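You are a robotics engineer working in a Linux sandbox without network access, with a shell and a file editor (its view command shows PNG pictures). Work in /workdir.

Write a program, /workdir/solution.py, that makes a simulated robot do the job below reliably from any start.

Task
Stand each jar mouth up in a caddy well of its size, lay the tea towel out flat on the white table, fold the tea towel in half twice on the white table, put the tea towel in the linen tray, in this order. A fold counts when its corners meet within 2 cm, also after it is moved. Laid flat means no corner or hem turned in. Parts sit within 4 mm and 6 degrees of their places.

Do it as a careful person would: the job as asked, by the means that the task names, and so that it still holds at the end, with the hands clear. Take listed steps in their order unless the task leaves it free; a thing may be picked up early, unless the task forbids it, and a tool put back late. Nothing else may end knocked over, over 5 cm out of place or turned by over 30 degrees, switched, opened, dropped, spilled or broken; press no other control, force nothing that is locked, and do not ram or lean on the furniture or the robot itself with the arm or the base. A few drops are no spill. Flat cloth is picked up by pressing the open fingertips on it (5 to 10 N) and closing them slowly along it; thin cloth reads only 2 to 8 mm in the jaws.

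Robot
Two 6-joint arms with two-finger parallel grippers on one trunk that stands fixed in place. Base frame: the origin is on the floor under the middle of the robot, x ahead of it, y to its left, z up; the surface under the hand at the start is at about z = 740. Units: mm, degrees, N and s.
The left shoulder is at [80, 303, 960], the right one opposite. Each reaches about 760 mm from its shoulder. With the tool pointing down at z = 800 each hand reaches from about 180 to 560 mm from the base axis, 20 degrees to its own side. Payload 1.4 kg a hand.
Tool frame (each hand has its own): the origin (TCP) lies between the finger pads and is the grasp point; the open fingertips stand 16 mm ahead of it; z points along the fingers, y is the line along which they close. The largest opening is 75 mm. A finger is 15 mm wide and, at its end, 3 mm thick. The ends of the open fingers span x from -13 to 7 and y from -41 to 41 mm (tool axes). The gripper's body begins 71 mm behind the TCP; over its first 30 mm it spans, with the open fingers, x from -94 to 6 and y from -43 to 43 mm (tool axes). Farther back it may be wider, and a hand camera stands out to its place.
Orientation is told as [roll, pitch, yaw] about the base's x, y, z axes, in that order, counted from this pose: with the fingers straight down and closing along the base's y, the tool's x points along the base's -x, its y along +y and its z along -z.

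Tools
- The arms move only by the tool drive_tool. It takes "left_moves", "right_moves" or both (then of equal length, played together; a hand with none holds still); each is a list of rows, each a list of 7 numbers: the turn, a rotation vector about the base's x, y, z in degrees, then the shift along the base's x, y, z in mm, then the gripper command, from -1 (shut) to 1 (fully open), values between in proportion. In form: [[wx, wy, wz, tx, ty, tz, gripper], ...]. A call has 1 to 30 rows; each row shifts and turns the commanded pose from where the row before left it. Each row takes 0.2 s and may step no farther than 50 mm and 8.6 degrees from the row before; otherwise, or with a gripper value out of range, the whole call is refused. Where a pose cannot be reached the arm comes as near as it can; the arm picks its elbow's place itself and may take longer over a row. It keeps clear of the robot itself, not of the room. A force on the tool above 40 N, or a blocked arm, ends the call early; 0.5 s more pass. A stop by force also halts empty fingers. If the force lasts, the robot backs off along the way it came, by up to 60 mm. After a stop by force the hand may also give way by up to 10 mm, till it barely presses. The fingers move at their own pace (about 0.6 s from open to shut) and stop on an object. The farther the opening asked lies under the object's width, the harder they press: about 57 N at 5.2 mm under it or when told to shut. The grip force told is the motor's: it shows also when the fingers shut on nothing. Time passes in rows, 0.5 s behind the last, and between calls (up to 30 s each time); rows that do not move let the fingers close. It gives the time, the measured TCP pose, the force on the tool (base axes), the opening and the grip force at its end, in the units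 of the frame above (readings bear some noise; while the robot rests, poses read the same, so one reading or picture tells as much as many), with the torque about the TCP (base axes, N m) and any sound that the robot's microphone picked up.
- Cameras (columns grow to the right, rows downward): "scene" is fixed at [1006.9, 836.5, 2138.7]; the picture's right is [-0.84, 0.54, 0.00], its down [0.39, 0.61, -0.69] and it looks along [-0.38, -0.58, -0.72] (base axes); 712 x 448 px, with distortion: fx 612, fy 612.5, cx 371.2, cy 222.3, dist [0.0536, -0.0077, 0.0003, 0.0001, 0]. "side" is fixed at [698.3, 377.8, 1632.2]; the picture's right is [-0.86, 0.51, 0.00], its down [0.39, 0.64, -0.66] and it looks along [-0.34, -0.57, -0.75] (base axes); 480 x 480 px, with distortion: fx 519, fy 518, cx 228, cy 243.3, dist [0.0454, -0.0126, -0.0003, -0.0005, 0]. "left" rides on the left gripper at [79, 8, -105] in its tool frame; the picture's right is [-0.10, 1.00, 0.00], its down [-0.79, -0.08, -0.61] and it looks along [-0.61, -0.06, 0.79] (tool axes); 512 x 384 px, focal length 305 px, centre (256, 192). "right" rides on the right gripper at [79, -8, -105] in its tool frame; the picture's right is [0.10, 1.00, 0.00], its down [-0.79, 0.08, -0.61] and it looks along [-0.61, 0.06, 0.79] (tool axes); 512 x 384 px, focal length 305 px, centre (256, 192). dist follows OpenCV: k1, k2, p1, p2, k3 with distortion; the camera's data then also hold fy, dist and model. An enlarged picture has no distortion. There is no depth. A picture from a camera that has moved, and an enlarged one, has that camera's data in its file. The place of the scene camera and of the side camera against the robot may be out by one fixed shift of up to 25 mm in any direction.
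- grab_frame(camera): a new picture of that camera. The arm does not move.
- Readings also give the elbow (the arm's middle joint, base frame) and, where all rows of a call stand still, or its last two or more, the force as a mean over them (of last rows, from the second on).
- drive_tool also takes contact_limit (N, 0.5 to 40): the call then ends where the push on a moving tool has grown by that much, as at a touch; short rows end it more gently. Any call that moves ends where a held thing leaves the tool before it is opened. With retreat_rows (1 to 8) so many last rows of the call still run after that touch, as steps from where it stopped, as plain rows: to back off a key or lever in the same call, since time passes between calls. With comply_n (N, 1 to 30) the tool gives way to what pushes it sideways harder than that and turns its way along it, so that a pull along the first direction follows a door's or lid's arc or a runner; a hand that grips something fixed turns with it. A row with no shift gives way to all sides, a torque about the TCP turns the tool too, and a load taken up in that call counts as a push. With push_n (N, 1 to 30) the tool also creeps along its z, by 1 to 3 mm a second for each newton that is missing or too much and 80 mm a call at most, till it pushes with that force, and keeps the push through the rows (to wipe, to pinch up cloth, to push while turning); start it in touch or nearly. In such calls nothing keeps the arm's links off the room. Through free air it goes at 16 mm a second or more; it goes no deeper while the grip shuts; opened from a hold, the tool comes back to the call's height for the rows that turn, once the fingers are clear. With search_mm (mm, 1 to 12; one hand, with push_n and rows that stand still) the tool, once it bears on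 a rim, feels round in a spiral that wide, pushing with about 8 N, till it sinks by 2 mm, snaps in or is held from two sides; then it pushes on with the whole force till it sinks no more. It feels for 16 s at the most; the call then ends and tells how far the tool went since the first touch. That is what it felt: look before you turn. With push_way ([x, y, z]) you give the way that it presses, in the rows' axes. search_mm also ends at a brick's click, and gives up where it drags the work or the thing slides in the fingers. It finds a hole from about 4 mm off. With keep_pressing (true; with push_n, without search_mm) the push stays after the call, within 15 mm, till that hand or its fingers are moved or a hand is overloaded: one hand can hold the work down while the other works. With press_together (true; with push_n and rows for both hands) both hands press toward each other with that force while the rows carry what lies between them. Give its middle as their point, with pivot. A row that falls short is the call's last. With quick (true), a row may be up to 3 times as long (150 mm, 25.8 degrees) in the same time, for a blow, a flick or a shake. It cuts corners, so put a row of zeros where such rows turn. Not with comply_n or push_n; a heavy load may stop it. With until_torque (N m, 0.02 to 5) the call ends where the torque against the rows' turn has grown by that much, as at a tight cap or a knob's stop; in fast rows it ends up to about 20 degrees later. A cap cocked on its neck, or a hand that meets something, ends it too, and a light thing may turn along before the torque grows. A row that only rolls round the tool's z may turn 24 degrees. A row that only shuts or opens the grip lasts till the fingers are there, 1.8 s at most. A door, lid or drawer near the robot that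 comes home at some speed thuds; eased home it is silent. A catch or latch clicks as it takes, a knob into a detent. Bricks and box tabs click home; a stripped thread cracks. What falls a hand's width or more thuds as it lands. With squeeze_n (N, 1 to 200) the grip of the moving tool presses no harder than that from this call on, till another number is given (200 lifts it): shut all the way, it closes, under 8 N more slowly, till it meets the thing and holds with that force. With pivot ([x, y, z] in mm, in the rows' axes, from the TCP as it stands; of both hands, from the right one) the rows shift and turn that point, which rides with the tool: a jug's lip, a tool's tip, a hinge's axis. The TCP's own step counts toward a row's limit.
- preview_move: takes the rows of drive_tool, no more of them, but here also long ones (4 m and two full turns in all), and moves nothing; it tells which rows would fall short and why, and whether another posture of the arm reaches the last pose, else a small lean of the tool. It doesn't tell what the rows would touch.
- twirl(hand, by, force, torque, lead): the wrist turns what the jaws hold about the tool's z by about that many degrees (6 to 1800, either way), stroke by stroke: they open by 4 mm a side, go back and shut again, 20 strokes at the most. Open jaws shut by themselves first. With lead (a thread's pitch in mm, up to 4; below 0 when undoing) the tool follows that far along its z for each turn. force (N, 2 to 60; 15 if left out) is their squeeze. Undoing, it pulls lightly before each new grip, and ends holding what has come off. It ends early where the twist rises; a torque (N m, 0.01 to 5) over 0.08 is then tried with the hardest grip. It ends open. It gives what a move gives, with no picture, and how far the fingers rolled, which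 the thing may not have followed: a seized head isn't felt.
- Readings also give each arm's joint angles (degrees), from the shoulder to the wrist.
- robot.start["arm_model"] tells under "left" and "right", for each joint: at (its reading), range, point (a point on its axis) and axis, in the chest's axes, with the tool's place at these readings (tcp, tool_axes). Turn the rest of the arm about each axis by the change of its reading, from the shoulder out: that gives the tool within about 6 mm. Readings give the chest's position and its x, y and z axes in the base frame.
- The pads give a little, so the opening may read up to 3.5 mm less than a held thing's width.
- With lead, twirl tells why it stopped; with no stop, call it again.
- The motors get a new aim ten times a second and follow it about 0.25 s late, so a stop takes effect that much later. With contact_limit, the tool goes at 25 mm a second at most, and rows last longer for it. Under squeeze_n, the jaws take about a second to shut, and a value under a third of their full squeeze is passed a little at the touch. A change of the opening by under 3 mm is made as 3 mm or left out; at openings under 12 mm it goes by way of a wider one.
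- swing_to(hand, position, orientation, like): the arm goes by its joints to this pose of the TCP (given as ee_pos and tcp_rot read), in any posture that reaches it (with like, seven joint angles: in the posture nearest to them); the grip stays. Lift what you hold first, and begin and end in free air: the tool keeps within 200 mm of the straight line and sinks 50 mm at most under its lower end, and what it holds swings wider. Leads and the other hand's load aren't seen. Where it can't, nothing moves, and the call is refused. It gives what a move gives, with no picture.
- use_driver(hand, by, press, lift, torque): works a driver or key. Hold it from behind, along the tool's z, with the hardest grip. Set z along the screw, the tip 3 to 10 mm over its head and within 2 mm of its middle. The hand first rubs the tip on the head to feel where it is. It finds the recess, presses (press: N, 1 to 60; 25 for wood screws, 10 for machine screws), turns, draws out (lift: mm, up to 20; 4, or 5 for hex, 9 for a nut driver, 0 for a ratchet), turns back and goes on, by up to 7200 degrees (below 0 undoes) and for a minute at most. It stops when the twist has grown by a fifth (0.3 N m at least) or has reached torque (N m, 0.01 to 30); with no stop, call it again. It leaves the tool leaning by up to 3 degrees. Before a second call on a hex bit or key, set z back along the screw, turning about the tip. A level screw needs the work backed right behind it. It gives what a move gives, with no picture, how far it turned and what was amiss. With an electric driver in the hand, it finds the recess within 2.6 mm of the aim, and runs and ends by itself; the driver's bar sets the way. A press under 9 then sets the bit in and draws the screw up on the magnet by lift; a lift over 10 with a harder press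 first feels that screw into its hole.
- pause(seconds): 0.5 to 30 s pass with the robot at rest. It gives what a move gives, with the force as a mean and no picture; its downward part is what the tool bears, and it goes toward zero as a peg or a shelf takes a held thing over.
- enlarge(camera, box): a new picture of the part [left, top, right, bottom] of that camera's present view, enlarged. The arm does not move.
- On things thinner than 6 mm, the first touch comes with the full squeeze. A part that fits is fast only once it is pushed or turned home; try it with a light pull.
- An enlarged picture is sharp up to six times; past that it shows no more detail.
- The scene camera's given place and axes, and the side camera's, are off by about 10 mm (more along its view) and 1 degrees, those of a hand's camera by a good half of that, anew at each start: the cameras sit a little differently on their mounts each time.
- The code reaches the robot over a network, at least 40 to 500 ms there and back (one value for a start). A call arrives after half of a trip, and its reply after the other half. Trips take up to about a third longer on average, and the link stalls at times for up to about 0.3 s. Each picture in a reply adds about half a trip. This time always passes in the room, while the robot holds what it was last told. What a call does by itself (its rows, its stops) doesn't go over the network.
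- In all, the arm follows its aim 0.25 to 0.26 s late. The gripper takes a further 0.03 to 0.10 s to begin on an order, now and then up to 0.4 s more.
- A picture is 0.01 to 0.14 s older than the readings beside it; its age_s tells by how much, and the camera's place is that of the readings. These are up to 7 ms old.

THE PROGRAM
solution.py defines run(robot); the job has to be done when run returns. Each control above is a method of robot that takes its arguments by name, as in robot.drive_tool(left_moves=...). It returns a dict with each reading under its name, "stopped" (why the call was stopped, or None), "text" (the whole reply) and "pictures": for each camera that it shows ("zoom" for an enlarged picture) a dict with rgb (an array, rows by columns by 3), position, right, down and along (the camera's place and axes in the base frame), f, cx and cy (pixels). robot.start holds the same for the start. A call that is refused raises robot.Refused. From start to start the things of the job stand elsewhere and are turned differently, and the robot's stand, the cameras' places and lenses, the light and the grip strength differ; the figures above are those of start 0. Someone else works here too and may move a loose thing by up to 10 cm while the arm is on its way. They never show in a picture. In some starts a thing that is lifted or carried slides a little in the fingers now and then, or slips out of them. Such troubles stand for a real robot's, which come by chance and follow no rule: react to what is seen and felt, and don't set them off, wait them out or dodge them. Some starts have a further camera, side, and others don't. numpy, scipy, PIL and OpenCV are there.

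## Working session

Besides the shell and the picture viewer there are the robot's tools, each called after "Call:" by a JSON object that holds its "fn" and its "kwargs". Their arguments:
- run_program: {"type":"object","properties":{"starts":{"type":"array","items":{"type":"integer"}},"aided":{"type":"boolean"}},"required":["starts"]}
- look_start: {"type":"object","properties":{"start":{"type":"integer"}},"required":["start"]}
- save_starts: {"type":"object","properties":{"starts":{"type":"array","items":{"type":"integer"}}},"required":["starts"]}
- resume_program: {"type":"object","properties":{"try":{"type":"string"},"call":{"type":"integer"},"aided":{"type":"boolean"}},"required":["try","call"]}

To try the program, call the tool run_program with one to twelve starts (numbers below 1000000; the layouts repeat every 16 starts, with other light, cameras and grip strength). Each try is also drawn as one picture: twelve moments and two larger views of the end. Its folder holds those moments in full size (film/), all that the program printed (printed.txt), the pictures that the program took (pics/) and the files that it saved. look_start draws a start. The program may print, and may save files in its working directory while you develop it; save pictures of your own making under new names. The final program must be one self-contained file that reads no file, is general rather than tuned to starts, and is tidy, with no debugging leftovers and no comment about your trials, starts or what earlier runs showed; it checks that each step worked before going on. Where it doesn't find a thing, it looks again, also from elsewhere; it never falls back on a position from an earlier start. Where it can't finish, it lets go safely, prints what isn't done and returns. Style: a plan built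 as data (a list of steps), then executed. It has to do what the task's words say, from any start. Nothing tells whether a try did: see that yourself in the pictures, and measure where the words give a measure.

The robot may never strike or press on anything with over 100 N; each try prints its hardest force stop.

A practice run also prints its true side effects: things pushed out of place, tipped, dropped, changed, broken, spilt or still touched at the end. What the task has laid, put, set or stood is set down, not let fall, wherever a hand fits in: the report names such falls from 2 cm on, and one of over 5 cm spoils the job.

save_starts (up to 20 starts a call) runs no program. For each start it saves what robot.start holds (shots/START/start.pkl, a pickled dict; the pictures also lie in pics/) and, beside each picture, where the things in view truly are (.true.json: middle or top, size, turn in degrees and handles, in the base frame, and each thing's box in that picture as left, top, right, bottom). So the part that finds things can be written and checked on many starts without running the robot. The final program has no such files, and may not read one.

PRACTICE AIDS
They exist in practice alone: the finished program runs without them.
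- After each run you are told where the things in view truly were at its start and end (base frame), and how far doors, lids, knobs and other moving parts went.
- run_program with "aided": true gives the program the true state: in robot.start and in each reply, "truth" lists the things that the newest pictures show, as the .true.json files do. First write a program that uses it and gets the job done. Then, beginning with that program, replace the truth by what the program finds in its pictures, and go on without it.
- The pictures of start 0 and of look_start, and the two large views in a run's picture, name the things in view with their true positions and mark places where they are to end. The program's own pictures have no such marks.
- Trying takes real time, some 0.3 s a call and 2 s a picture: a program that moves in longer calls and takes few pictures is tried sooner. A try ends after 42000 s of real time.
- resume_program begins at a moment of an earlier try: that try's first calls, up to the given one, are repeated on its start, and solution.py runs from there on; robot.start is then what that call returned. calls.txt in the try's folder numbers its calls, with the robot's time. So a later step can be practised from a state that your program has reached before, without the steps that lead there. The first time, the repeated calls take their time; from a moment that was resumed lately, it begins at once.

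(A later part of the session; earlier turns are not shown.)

```bash
cd /workdir; cp -r src /workdir/dev/old/src_before_M; cat dev/kit3.py dev/kit4.py | cut -c1-260; cat dev/t50.py; cat build.py; cat dev/ed.py
```

```text
def local(c,way): return ((c-c.mean(0))@np.array([way,left_of(way),UP]).T).round().astype(int).tolist()
def gaps(c):
    d=norm(c[:,None]-c); return [int(round(d[i,j])) for i,j in ((0,1),(3,2),(0,3),(1,2),(0,2),(1,3))]
def state(st):
    c=towel_truth(st,SPY); return (c-[0,0,740]).round().astype(int).tolist(),gaps(c),[(a.width,round(a.grip_force)) for a in st.arms]
def watch_work(st,filming=True):
    """logging around the real code"""
    def seen(tw,*a,**k):
        tw.tag='t%03d'%SPY.n; c=towel_truth(st,SPY) if SPY.truth else None; draw_towel(st,tw,tw.tag+'.png',c); st.last_towel=tw
        return tw.tag,'area %.2f seen %.2f rag %.0f'%(tw.area/TOWEL_AREA,tw.share_seen,tw.raggedness),'sides',side_lengths(tw.corners).round(),'err',SPY.truth and norm(tw.corners[:,None,:2]-c[:,:2]).min(0).round()
    trace('see_towel',seen)
    trace('best_haul',lambda h,st_,o,*a:(show_haul(h),[k for k,v in globals().items() if v is h.kind],round(min(x[0] for x in o),1)) if h else ...)
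    old=Haul.sight
    def sight(h,arm,mark,reach=15):
        v=st.look(st.cameras[arm.name]); m,s=mark.locate(v,reach); c=towel_truth(st,SPY); k=norm(c-mark.corner).argmin()
        say('sight',arm.name,round(float(m),2),s[:2].round(1),'true',(c[np.argsort(norm(c-mark.corner))[:2]]-mark.corner)[:,:2].round().tolist()); return s*(m>.6)
    Haul.sight=sight
    def shot(h,label,fixed=()):
        if filming and h.kind is not RESTING_TOUCH: film(st,surroundings(at_height(np.mean([p.track[-1] for p in h.pulls],0),TABLE_Z),130),[p.arm.name+'!' for p in h.pulls[:1]]+list(fixed),label)
    trace('pinch',lambda r,h:(shot(h,'shut'),[(p.arm.tip-p.arm.tip_at(h.paths[p.arm][SUBSTEPS])).round() for p in h.pulls],state(st))[1:],Haul)
    for C in (Haul,Turnover): trace('carry',lambda r,h:(shot(h,'laid'),[(p.arm.tip-p.arm.tip_at(h.paths[p.arm][-2*SUBSTEPS-1])).round() for p in h.pulls],state(st))[1:],C)
    def done(r,h,t):
        shot(h,'free',['scene']); way=unit(at_height(h.pulls[0].sweep,0.)+1e-6); return state(st),local(towel_truth(st,SPY),way) if h.kind in (DOUBLE_HEM_PINCH,TOWING_PINCH) else ''
    for C in (Haul,Slide): trace('run',done,C)
    trace('send',lambda r,*a,**k:r or ...,Rig)
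def lenient():
    FLAT.least=(285,365); FLAT.raggedness=20; HALVED.least,HALVED.most,HALVED.raggedness=(170,285),(215,335),25
    QUARTERED.least,QUARTERED.most,QUARTERED.raggedness=(110,140),(200,240),40
def hands(st): return [(a.name[0],(a.tip-[0,0,740]).round(1),round(float(abs(a.pose[1][2,1])/DEG),1),round(float(np.arcsin(a.pose[1][2,0])/DEG)),a.force.round(),SPY.last[a.name+'_torque'],a.width,a.grip_force) for a in st.arms]
def take_over(robot,path):
    st=restore(robot,path)
    for a in st.arms: a.take(robot.start); a.opening=a.width; st.rig.resync(a)
    return st
def stepwise(st):
    old=Rig.send
    def send(rig,aims,openings=None,**o):
        if openings is None or len(openings)!=5: return old(rig,aims,openings,**o)
        say('pressed',hands(st))
        for k in range(5):
            f=old(rig,{a:q[k:k+1] for a,q in aims.items()},openings[k:k+1]); say('  row',k,hands(st),state(st)[0],(f or '')[:80])
            if f: return f
    Rig.send=send
WIDE_PINCH = Pinch(opening=72, lead=0, strictness=12, within=2.5, drop=6, drag=140, force=8, bulk=2)
NUDGE = Pinch(opening=44, lead=0, strictness=12, within=2, drop=0, force=2)
class Doubling(Haul):
    loop,anchor=36,10*DEG
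    def gather(self, arms):
        rig,kind=self.rig,self.kind
        with suppress(Slip):
            rig.send({arm:np.tile(arm.aim,(4,1)) for arm in arms},np.linspace(kind.opening,self.loop,4))
        tell(self.station,'arch',hands(self.station))
        aims={}
        for pull in self.pulls:
            arm,tool=pull.arm,pull.arm.pose[1]
            if arm not in arms: continue
            lead=-at_height(tool[:,1],0.)*np.sign(tool[:,1]@heading(pull.outward[0]))
            turned=tilted(self.anchor*lead)@tool
            steps=[arm.reach_tip(arm.tip+lead*(self.loop-o)/2+(o/2*np.sin(self.anchor)+1.5)*UP,turned)-arm.joints for o in (self.loop,self.loop,4)]
            aims[arm]=arm.aim+np.array(steps)
        with suppress(Slip): rig.send({a:q[:2] for a,q in aims.items()},[self.loop]*2)
        tell(self.station,'canted',hands(self.station))
        for _ in range(3):
            with suppress(Slip):
                rig.send({a:q[[2,2]] for a,q in aims.items()},[0,0]); break
        tell(self.station,'shut',hands(self.station))
        with suppress(Slip):
            rig.follow({arm: [arm.shift_tip(arm.joints, 10 * UP)] for arm in arms}, rest=2)
def second_folds(station, corners, pale, closed_side, roll=0, leading=None):
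    options=[]; sides=side_lengths(corners)
    for side in np.argsort(sides)[:2]:
        first, second, third, fourth = np.roll(corners,-side,0)
        ends = np.array([first+fourth, second+third])/2
        along = unit(ends[1]-ends[0]); across=left_of(along); inwards=np.array([along,-along])
        if leading is not None and across@leading>0: continue
        is_open=inwards@closed_side>0
        grips = ends + 18*inwards + roll*across
        hem=ends[is_open.argmax()]; inward=inwards[is_open.argmax()]
        marks=[Patch(at_height(hem-4*CHECK*across,CLOTH_Z+2),np.array([across,inward]),pale,(4*CHECK,26 if o else 160)) for o in is_open]
        for option in lays(station, grips, [across]*2, along, (sides[side], sides[side-1]/2-12), WIDE_PINCH, norm(grips[1]-grips[0])+22):
            for pull,mark in zip(option[1],marks): pull.marks=(mark,)
            options.append(option)
    return options
def best_of(C,st,options,enough=3):
    found=[]
    for cost,pulls,kind,*rest in sorted(options,key=lambda o:o[0]):
        h=C(st,pulls,kind,*rest)
        if h.cost<1e3: found.append((cost+h.cost,h))
        if len(found)==enough: break
    h=min(found,key=lambda o:o[0])[1]; say(show_haul(h)); return h
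def true_box(st,tw):
    c=corners(st); q=tw.corners.copy()
    for k in range(4):
        d=norm(c-q[k])
        if d.min()<25: q[k]=c[d<25].mean(0); q[k,1]=c[d<25][:,1].min()
    return q
def loc(st,way,label):
    c=tell(st,label); say('    local',local(c,way)); return c
def second_fold(st,h,tw):
    around=surroundings(np.array([p.track[k] for p in h.pulls for k in (0,-1)]),110); way=unit(at_height(sum(p.sweep for p in h.pulls),0.))
    h.approach(tw); h.pinch()
    top=(TOP+1)*SUBSTEPS; h.advance(2*SUBSTEPS,top); h.stretch(top,top+SUBSTEPS); loc(st,way,'taut')
    h.advance(top+SUBSTEPS,-2*SUBSTEPS-1); st.rig.settle({a:p[-2*SUBSTEPS-1] for a,p in h.paths.items()},within=6,tries=1); say(hands(st)); loc(st,way,'laid'); film(st,around,['left!','right!'],'laid')
    h.release(); c=loc(st,way,'free'); film(st,around,['left!','right!','scene'],'free'); return c,way
def nudge(st,pins,way,stroke,opening=44):
    """pins: arm -> where the holding finger stands; the other finger stands `opening` along way"""
    k=replace(NUDGE,opening=opening); pulls=[Pull(a,np.array([p+opening/2*way]*2),np.full(2,bearing(-way)),10*UP) for a,p in pins.items()]
    h=Haul(st,pulls,k); say('nudge',show_haul(h))
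    for a,path in h.paths.items(): a.opening=opening; st.travel(a,path[0],rest=2)
    arms=list(h.paths); h.press(arms,k.force); say(hands(st)); film(st,None,[a.name+'!' for a in arms],'pin')
    aims={a:a.aim+np.outer([0,.5,1,1],a.shift_tip(a.joints,-stroke/2*way)-a.joints) for a in arms}
    with suppress(Slip): st.rig.send(aims,opening-stroke*np.array([0,.5,1,1]))
    say(hands(st)); film(st,None,[a.name+'!' for a in arms],'nudged')
    st.rig.follow({a:a.shift_tip(np.tile(a.joints,(3,1)),np.outer([15,40,HOVER],UP)) for a in arms},speed=.4)
    return loc(st,way,'nudged')
def true_sight(st,top=(1,2)):
    def sight(h,arm,mark,reach=15):
        v=st.look(st.cameras[arm.name]); m,s=mark.locate(v,reach); c=towel_truth(st,SPY); k=np.argsort(norm(c-mark.corner))[:2]; t=at_height([c[i] for i in k if i in top][0]-mark.corner,0.)
        say('sight',arm.name,round(float(m),2),s[:2].round(1),'true',t[:2].round(1)); return t*(mark.spot[1]<50)
    Haul.sight=sight
def hem_overs(station,corners,pale,closed_side,kind,s,gain,comb,insets=(16,24),end=None):
    options=[]
    for side in np.argsort(side_lengths(corners))[:2]:
        q=np.roll(corners,-side,axis=0)
        near,far=q[[[0,1],[3,2]]][:,np.argsort(q[:2]@closed_side)]
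        way=unit((far-near).sum(axis=0)); inward=left_of(way)*np.sign(left_of(way)@closed_side)
        if end is not None and way@end<0: continue
        ins=np.outer([insets[0],-insets[1]],inward); drag=kind.opening/2-kind.lead; far=far-drag*way
        tracks=[arc_track(a+(s-drag)*way,b-(s+gain)*way,kind.drop) for a,b in zip(near+ins,far+ins)]
        pass
        mark=Patch(at_height(near[0],CLOTH_Z+2),np.array([way,inward]),pale)
        marks=[(mark,Patch(at_height(far[0],CLOTH_Z+2),np.array([-way,inward]),pale,(16,26))),(replace(mark,spot=(26,TOWEL_LENGTH/2-65)),)]
        for arms in itertools.permutations(station.arms):
            pulls=[Pull(arm,t,np.full(len(t),bearing(-way)),comb[0]*way+comb[1]*UP,m) for arm,t,m in zip(arms,tracks,marks)]
            options.append((working_cost(station.room,arms,[t[[0,-1]] for t in tracks]).sum()+np.exp(5*inward@unit(arms[0].base-arms[1].base)),pulls,kind,True))
    return options
def hem_over(st,h,tw,pictures=True):
    way=unit(at_height(h.pulls[0].sweep,0.)); around=surroundings(np.array([p.track[k] for p in h.pulls for k in (4,-1)]),80); cams=[p.arm.name+'!' for p in h.pulls]
    h.approach(tw); h.pinch(); film(st,around,cams,'shut')
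    h.carry(); say(hands(st)); h.release(); say(hands(st)); c=loc(st,way,'free'); return c,way
def soft_gather(h,arms):
    rig,kind,aims,st=h.rig,h.kind,{},h.station
    for pull in h.pulls:
        arm,(_,tool)=pull.arm,pull.arm.pose
        line=at_height(tool[:,1],0.0)*(tool[:,1]@heading(pull.outward[0]))
        inward=arm.shift_tip(arm.joints,-kind.lead*line)-arm.joints
        aims[arm]=arm.aim+np.outer(np.linspace(0.3,1,4),inward)
    for first in (0,3,3):
        with suppress(Slip):
            rig.send({arm:aims[arm][first:] for arm in arms},np.linspace(kind.opening,20,4)[first:]); break
    tell(st,'arch',hands(st))
    with suppress(Slip): rig.follow({arm:[arm.shift_tip(arm.joints,0.5*UP)] for arm in arms},rest=1)
    say('eased',hands(st))
    for k in range(3):
        with suppress(Slip):
            rig.set_jaws(dict.fromkeys(arms,0.),squeeze_n=6); tell(st,'soft',hands(st)); break
    rig.wait(1); tell(st,'waited',hands(st))
    with suppress(Slip): rig.follow({arm:[arm.shift_tip(arm.joints,6*UP)] for arm in arms},rest=2)
    tell(st,'lifted',hands(st))
    with suppress(Slip): rig.set_jaws(dict.fromkeys(arms,0.),squeeze_n=200)
    tell(st,'firm',hands(st))
def zoom(st,arm,label,box=(150,90,360,250),cols=5):
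    v=st.rig.call('enlarge',camera=arm.name,box=list(box))['pictures']['zoom']['rgb']; x=(255*(cv2.resize(v,(312,234),interpolation=cv2.INTER_AREA)/255.)**.7).astype(np.uint8)[...,::-1].copy()
    cv2.putText(x,label,(3,14),0,.5,(0,0,220),1); FILM.append(x); film(st,None,[],cols=cols)
    if 0: pass
def filmout(name='film1.png',cols=5):
    r=FILM+[0*FILM[0]]*(-len(FILM)%cols); cv2.imwrite(name,np.vstack([np.hstack(r[i:i+cols]) for i in range(0,len(r),cols)]))
def variant():
    n=int(open('/tmp/variant').read()); open('/tmp/variant','w').write(str(n+1)); say('VARIANT',n); return n
def inward_of(pull):
    y=pull.arm.pose[1][:,1]; return -y*np.sign(y@heading(pull.outward[0]))
def tilt_release(h,opening=40):
    rig=h.rig; shift={p.arm:-inward_of(p)*(opening-p.arm.width)/2 for p in h.pulls}
    aims={a:a.aim+np.outer([.4,.8,1,1],a.shift_tip(a.joints,s)-a.joints) for a,s in shift.items()}
    with suppress(Slip): rig.send(aims,np.array([.4,.8,1,1])*opening)
    say('opened',hands(h.station),state(h.station)[0]); film(h.station,None,[p.arm.name+'!' for p in h.pulls],'open')
    rig.follow({a:a.shift_tip(p[-2*SUBSTEPS:],shift[a]) for a,p in h.paths.items()},speed=.3)
def light_gather(force):
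    old=Haul.gather
    def gather(h,arms):
        h.rig.set_jaws({a:a.opening for a in arms},squeeze_n=force) if 0 else None
        send=Rig.send
        Rig.send=lambda rig,aims,openings=None,**o:send(rig,aims,openings,**({'squeeze_n':force} if openings is not None and openings[-1]==0 else {}))
        old(h,arms); Rig.send=send
    Haul.gather=gather
def stop_gather(h,arms,lift=4,loose=18):
    rig,kind,aims,st=h.rig,h.kind,{},h.station
    say('pressed',hands(st))
    for pull in h.pulls:
        arm=pull.arm; line=-at_height(inward_of(pull),0.)
        aims[arm]=arm.aim+np.outer(np.linspace(0.3,1,5),arm.shift_tip(arm.joints,-kind.lead*(1-loose/kind.opening)*line)-arm.joints)
    for first in (0,4,4):
        with suppress(Slip):
            rig.send({arm:aims[arm][first:] for arm in arms},np.linspace(kind.opening,loose,5)[first:]); break
    tell(st,'arch',hands(st))
    goals={arm:arm.shift_tip(arm.joints,lift*UP) for arm in arms}
    with suppress(Slip): rig.follow({a:[q] for a,q in goals.items()},rest=2); rig.settle(goals,within=2,tries=2)
    tell(st,'eased',hands(st))
    for k in range(3):
        with suppress(Slip):
            rig.set_jaws(dict.fromkeys(arms,0.)); break
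    tell(st,'shut',hands(st))
    with suppress(Slip): rig.follow({arm:[arm.shift_tip(arm.joints,6*UP)] for arm in arms},rest=2)
def rear_release(h,opening=50):
    rig=h.rig; shift={p.arm:at_height(inward_of(p),0.)*(opening-p.arm.width)/2 for p in h.pulls}
    aims={a:a.aim+np.outer([.35,.6,.85,1,1],a.shift_tip(a.joints,s)-a.joints) for a,s in shift.items()}
    with suppress(Slip): rig.send(aims,np.array([.1,.4,.7,.9,1])*opening)
    say('opened',hands(h.station),state(h.station)[0]); film(h.station,None,[p.arm.name+'!' for p in h.pulls],'open')
    rig.follow({a:a.shift_tip(p[-2*SUBSTEPS:],shift[a]) for a,p in h.paths.items()},speed=.3)
import sys,pickle,numpy as np; sys.path.insert(0,'/workdir/dev'); import sol; from sol import *
sys.modules['__main__'].__dict__.update({k:v for k,v in sol.__dict__.items() if isinstance(v,type)})
np.set_printoptions(precision=1,suppress=True,linewidth=200,legacy='1.25')
exec(open('/workdir/dev/kit5.py').read())
st,known=pickle.load(open('/workdir/runs/026_start1/t325.pk','rb')); X=float(sys.argv[1]); Y=float(sys.argv[2])
way=heading(3*DEG); o=Over(st,st.arms[::-1],np.array([X,Y,740.]),way,left_of(way),(192,312),X+312-545); A,B=o.arms
g,rise,down=peel_of(o); print(g.cost,B.forward(rise[1])[1].round(2).tolist())
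for a in o.arms: print(a.forward(o.postures(a,A_IN[:1])[0])[1].round(2).tolist(), a.tip_at(o.postures(a,A_IN[:1],50))-a.tip_at(o.postures(a,A_IN[:1])))
p=o.postures(A,A_IN,JAW); print(o.report('A',{A:p,B:np.tile(rise[1],(3,1))},(JAW,4)))
print(o.report('down',{A:p[[2,2,2]],B:down},(JAW,46)))
print(o.report('corner',{A:o.postures(A,to_corner(0,0),JAW),B:down[[2,2,2]]},(JAW,46)))
print(o.report('B',{A:o.postures(A,A_PROP[1:]*3+A_DOWN),B:o.postures(B,b_in(o,52),JAW)},(4,JAW)))
rows=arc_rows(o); paths={A:o.postures(A,rows),B:o.postures(B,[(u,32,*r) for u,v,*r in rows])}; print(o.report('arc',paths,(4,4)))
print(o.report('comb',{a:o.postures(a,comb_rows(rows[-1]),36) for a in o.arms},(36,36)))
import glob,sys
s=''.join(open(f).read() for f in sorted(glob.glob('/workdir/src/*.py'))).rstrip()+'\n'
open('/workdir/dev/sol.py','w').write(s)
if len(sys.argv)>1:
    s+='\n\n'+''.join(open('/workdir/dev/'+f+'.py').read() for f in ('harness','jr','tw','kit','kit2','kit3','kit4','kit5'))+open('/workdir/dev/'+sys.argv[1]).read()
open('/workdir/solution.py','w').write(s)
compile(s,'solution.py','exec'); print(len(s.split('\n')),'lines')
def sub(p,*pairs):
    p='/workdir/src/'+p.removeprefix('src/') if not p.startswith('/') else p; s=open(p).read()
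    for a,b in pairs:
        assert s.count(a)==1,(p,a,s.count(a)); s=s.replace(a,b)
    open(p,'w').write(s)
def between(p,start,end,new):
    """replace from `start` up to (not including) `end` (None: to the end)"""
    p='/workdir/src/'+p.removeprefix('src/') if not p.startswith('/') else p; s=open(p).read()
    assert s.count(start)==1,(p,start,s.count(start)); i=s.index(start); j=s.index(end,i+1) if end else len(s)
    open(p,'w').write(s[:i]+new+s[j:])
```

```bash
cd /workdir; cat dev/kit.py dev/kit2.py dev/x_full.py dev/xbot.py | cut -c1-240
```

```text
FILM=[]
def film(st,around,cams,label='',name='film1.png',cols=5):
    for c in cams:
        v=st.look(st.cameras[c.strip('!')]) if c.endswith('!') else st.look(st.cameras[c],around)
        im=np.zeros((234,312,3),np.uint8)
        if v:
            x=v.rgb[0:255,86:426] if c.endswith('!') else v.rgb; x=(255*(v.rgb[85:220,166:346]/255.)**.65).astype(np.uint8) if c.endswith('!!') else x; k=min(312/x.shape[1],234/x.shape[0]); x=cv2.resize(x,None,fx=k,fy=k,interpolation=cv2.IN
        cv2.putText(im,f'{label} {c}',(3,14),0,.5,(0,0,220),1); FILM.append(im)
    r=FILM+[0*FILM[0]]*(-len(FILM)%cols); cv2.imwrite(name,np.vstack([np.hstack(r[i:i+cols]) for i in range(0,len(r),cols)]))
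def tell(st,label,*a): say(label,*a,state(st),SPY.known['tea towel'].get('lies_open'),SPY.known['tea towel'].get('top_z')); return towel_truth(st,SPY)
def corners(st): return at_height(towel_truth(st,SPY),TABLE_Z)
def closeups(st,points,label):
    for p in points:
        a=st.arms[int(p[1]<0)]; vs=st.overlook([a],at_height(p,TABLE_Z)+square_steps(50,50),enlarged=True)
        for v in vs:
            im=np.zeros((234,312,3),np.uint8); k=min(312/v.rgb.shape[1],234/v.rgb.shape[0]); x=cv2.resize(v.rgb,None,fx=k,fy=k,interpolation=cv2.INTER_AREA)[:234,:312]; im[:x.shape[0],:x.shape[1]]=x[...,::-1]; cv2.putText(im,label,(3,14),0,
    film(st,None,[])
LENIENT,MAX_HAULS=True,10
class Enough(Exception): pass
def corner_gaps(c):
    d=norm(c[:,None]-c); return [int(d[i,j]) for i,j in ((0,1),(3,2),(0,3),(1,2),(0,2),(1,3))]
def instrument(robot,st):
    aided=bool(robot.truth)
    if aided: trace_jars(robot,st); film_hauls(robot,st)
    def seen(tw,*a,**k):
        c=towel_truth(st,robot) if aided else None; tw.tag='t%03d'%robot.n; draw_towel(st,tw,tw.tag+'.png',c); q=tw.corners; st.last_towel=tw
        r=(tw.tag,'area %.2f seen %.2f rag %.0f'%(tw.area/TOWEL_AREA,tw.share_seen,tw.raggedness),'sides',side_lengths(q).round())
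        if aided: r+=('true',corner_gaps(c),(c[:,2]-740).round(),'err',norm(q[:,None,:2]-c[:,:2]).min(0).round(),robot.known['tea towel'].get('lies_open'))
        save(st,tw.tag); return r
    trace('see_towel',seen)
    trace('run',lambda r,*a:...,Haul)
    moved=Towel.has_moved; alarm=[False]
    def has_moved(tw,view):
        cloth,bare=cloth_and_bare(tw.room,tw.grid,view); r=moved(tw,view)
        n=int((bare&cv2.erode(tw.mask,disc(11))).sum()),int((cloth&(1-cv2.dilate(tw.mask,disc(14)))&cv2.dilate(tw.mask,disc(40))).sum())
        if r or n[0]>20: say('has_moved',r,n)
        if r: r=alarm[0]=not alarm[0]
        return r
    Towel.has_moved=has_moved
    old=TowelWork.haul; count=[0]
    def haul(self,choices):
        count[0]+=1
        if count[0]>MAX_HAULS: raise Enough()
        return old(self,choices)
    TowelWork.haul=haul
    trace('best_haul',lambda h,*a:h and (show_haul(h),[k for k,v in globals().items() if v is h.kind]))
def experiment(robot):
    plain=make_plan
    def traced_plan(st):
        instrument(robot,st); plan=plain(st)
        for k,step in enumerate(plan):
            def action(f=step.action,step=step,k=k):
                say('STEP',step.aim)
                try: f()
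                except Trouble as e: say('STEP FAILED',e); raise
                except Enough: raise
                except Exception: print(traceback.format_exc()); raise
                save(st,'step%d'%k)
            step.action=action
        return plan
    globals()['make_plan']=traced_plan
    if LENIENT:
        FLAT.raggedness=18
        HALVED.least,HALVED.most,HALVED.raggedness=(170,285),(215,335),25
        QUARTERED.least,QUARTERED.most,QUARTERED.raggedness=(110,140),(200,240),40
    try: real_run(robot)
    except Enough: say('ENOUGH')
import numpy as np,time,pickle,os,sys
from kin import *
np.set_printoptions(precision=1,suppress=True,linewidth=200)
def ori(h,p,lean=0,roll=0,side=0):
    a=np.arctan2(p[1]-BASE[h][1],p[0]-BASE[h][0])
    return rz(a)@ry(np.radians(180-lean))@rx(np.radians(side))@rz(np.radians(roll))
class Bot:
    def __init__(s,robot,cmd=None):
        sys.stdout=open('out.txt','w'); s.off={h:np.zeros(6) for h in BASE}; s.robot=robot; s.r=robot.start; s.log=[('start',{},robot.start)]
        if 'time' not in s.r: s.r=robot.pause(seconds=0.5)
        s.cmd={h:pose(s.r,h) for h in BASE}; s.grip={h:(1 if s.r[h+'_width']>70 else -1) for h in BASE}
        s.truth=robot.start.get('truth'); s.t0=time.time()
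    def call(s,name,**k):
        r=getattr(s.robot,name)(**k)
        if 'time' in r: s.r=r
        if r.get('truth'): s.truth=r['truth']
        s.log.append((name,dict(k,cmd=dict(s.cmd)),r)); return r
    def thing(s,n): return [t for t in s.truth if n in t['name']]
    def corners(s): return np.array(s.thing('towel')[0]['own_corners'])
    def move(s,goal,step=40,turn=8,hold=1,joint=False,grip=None,say=True,**k):
        if grip: s.grip.update(grip)
        n=1
        for h,(p,R) in goal.items():
            p0,R0=s.cmd[h]; n=max(n,np.linalg.norm(p-p0)/step,np.degrees(np.linalg.norm(rotvec(R@R0.T)))/turn)
            if joint:
                a,b=ik(h,p0,R0),ik(h,p,R); w=[fk(h,a+(b-a)*i/20) for i in range(21)]
                n=max(n,*[20*max(np.linalg.norm(y[0]-x[0])/step,np.degrees(np.linalg.norm(rotvec(y[1]@x[1].T)))/turn) for x,y in zip(w,w[1:])])
        n=int(np.ceil(n)); rows={}
        for h,(p,R) in goal.items():
            p=np.array(p,float); p0,R0=s.cmd[h]
            if ik(h,p,R) is None: print('UNREACH',h,p)
            if joint:
                a,b=ik(h,p0,R0),ik(h,p,R); way=[fk(h,a+(b-a)*i/n) for i in range(n+1)]
            else: way=[(p0+(p-p0)*i/n,rot(rotvec(R@R0.T)*i/n)@R0) for i in range(n+1)]
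            rows[h]=[[*np.degrees(rotvec(b[1]@a[1].T)),*(b[0]-a[0]),s.grip[h]] for a,b in zip(way,way[1:])]+[[0]*6+[s.grip[h]]]*hold
            s.cmd[h]=(p,R)
        for i in range(0,n+hold,30):
            r=s.call('drive_tool',**{h+'_moves':[[float(x) for x in w] for w in v[i:i+30]] for h,v in rows.items()},**k)
            if r['stopped']: print('STOP',r['stopped'],[l for l in r['text'].split('\n') if not l.startswith(('left_','right_','chest'))])
        if say:
          for h in goal: print('t%.0f/%.0f'%(r['time'],time.time()-s.t0),h,s.cmd[h][0],'->',r[h+'_ee_pos'],r[h+'_ft_force'],r[h+'_width'],r[h+'_grip_force'],flush=True)
        return r
    def go(s,goal,**k):
        return s.move({h:fk(h,ik(h,np.array(p,float),R)-s.off[h]) for h,(p,R) in goal.items()},**k)
    def true(s,h): return fk(h,ik(h,*pose(s.r,h))+s.off[h])
    def shift(s,d,**k): return s.move({h:(s.cmd[h][0]+v,s.cmd[h][1]) for h,v in d.items()},**k)
    def jaws(s,g,n=4,**k):
        r=s.call('drive_tool',**{h+'_moves':[[0]*6+[float(s.grip[h]+(v-s.grip[h])*min(1,(i+1)/n))] for i in range(n+1)] for h,v in g.items()},**k)
        s.grip.update(g)
        for h in g: print('jaws t%.0f'%r['time'],h,r[h+'_ee_pos'],r[h+'_ft_force'],r[h+'_width'],r[h+'_grip_force'],r['stopped'],flush=True)
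        return r
    def pic(s,c): return s.call('grab_frame',camera=c)['pictures'][c]
    def zoom(s,c,p,rad):
        C=s.log[0][2]['pictures'].get(c) or s.pic(c); d=np.array(p)-C['position']; z=d@C['along']
        u,v,k=C['cx']+C['f']*(d@C['right'])/z,C['cy']+C['f']*(d@C['down'])/z,C['f']*rad/z
        H,W=C['rgb'].shape[:2]
        return s.call('enlarge',camera=c,box=[int(max(0,u-k)),int(max(0,v-k)),int(min(W,u+k)),int(min(H,v+k))])['pictures']['zoom']
    def save(s): pickle.dump(s.log,open('log.pkl','wb'))
def startno(): return int(os.getcwd().split('start')[-1].split('_')[0])
```

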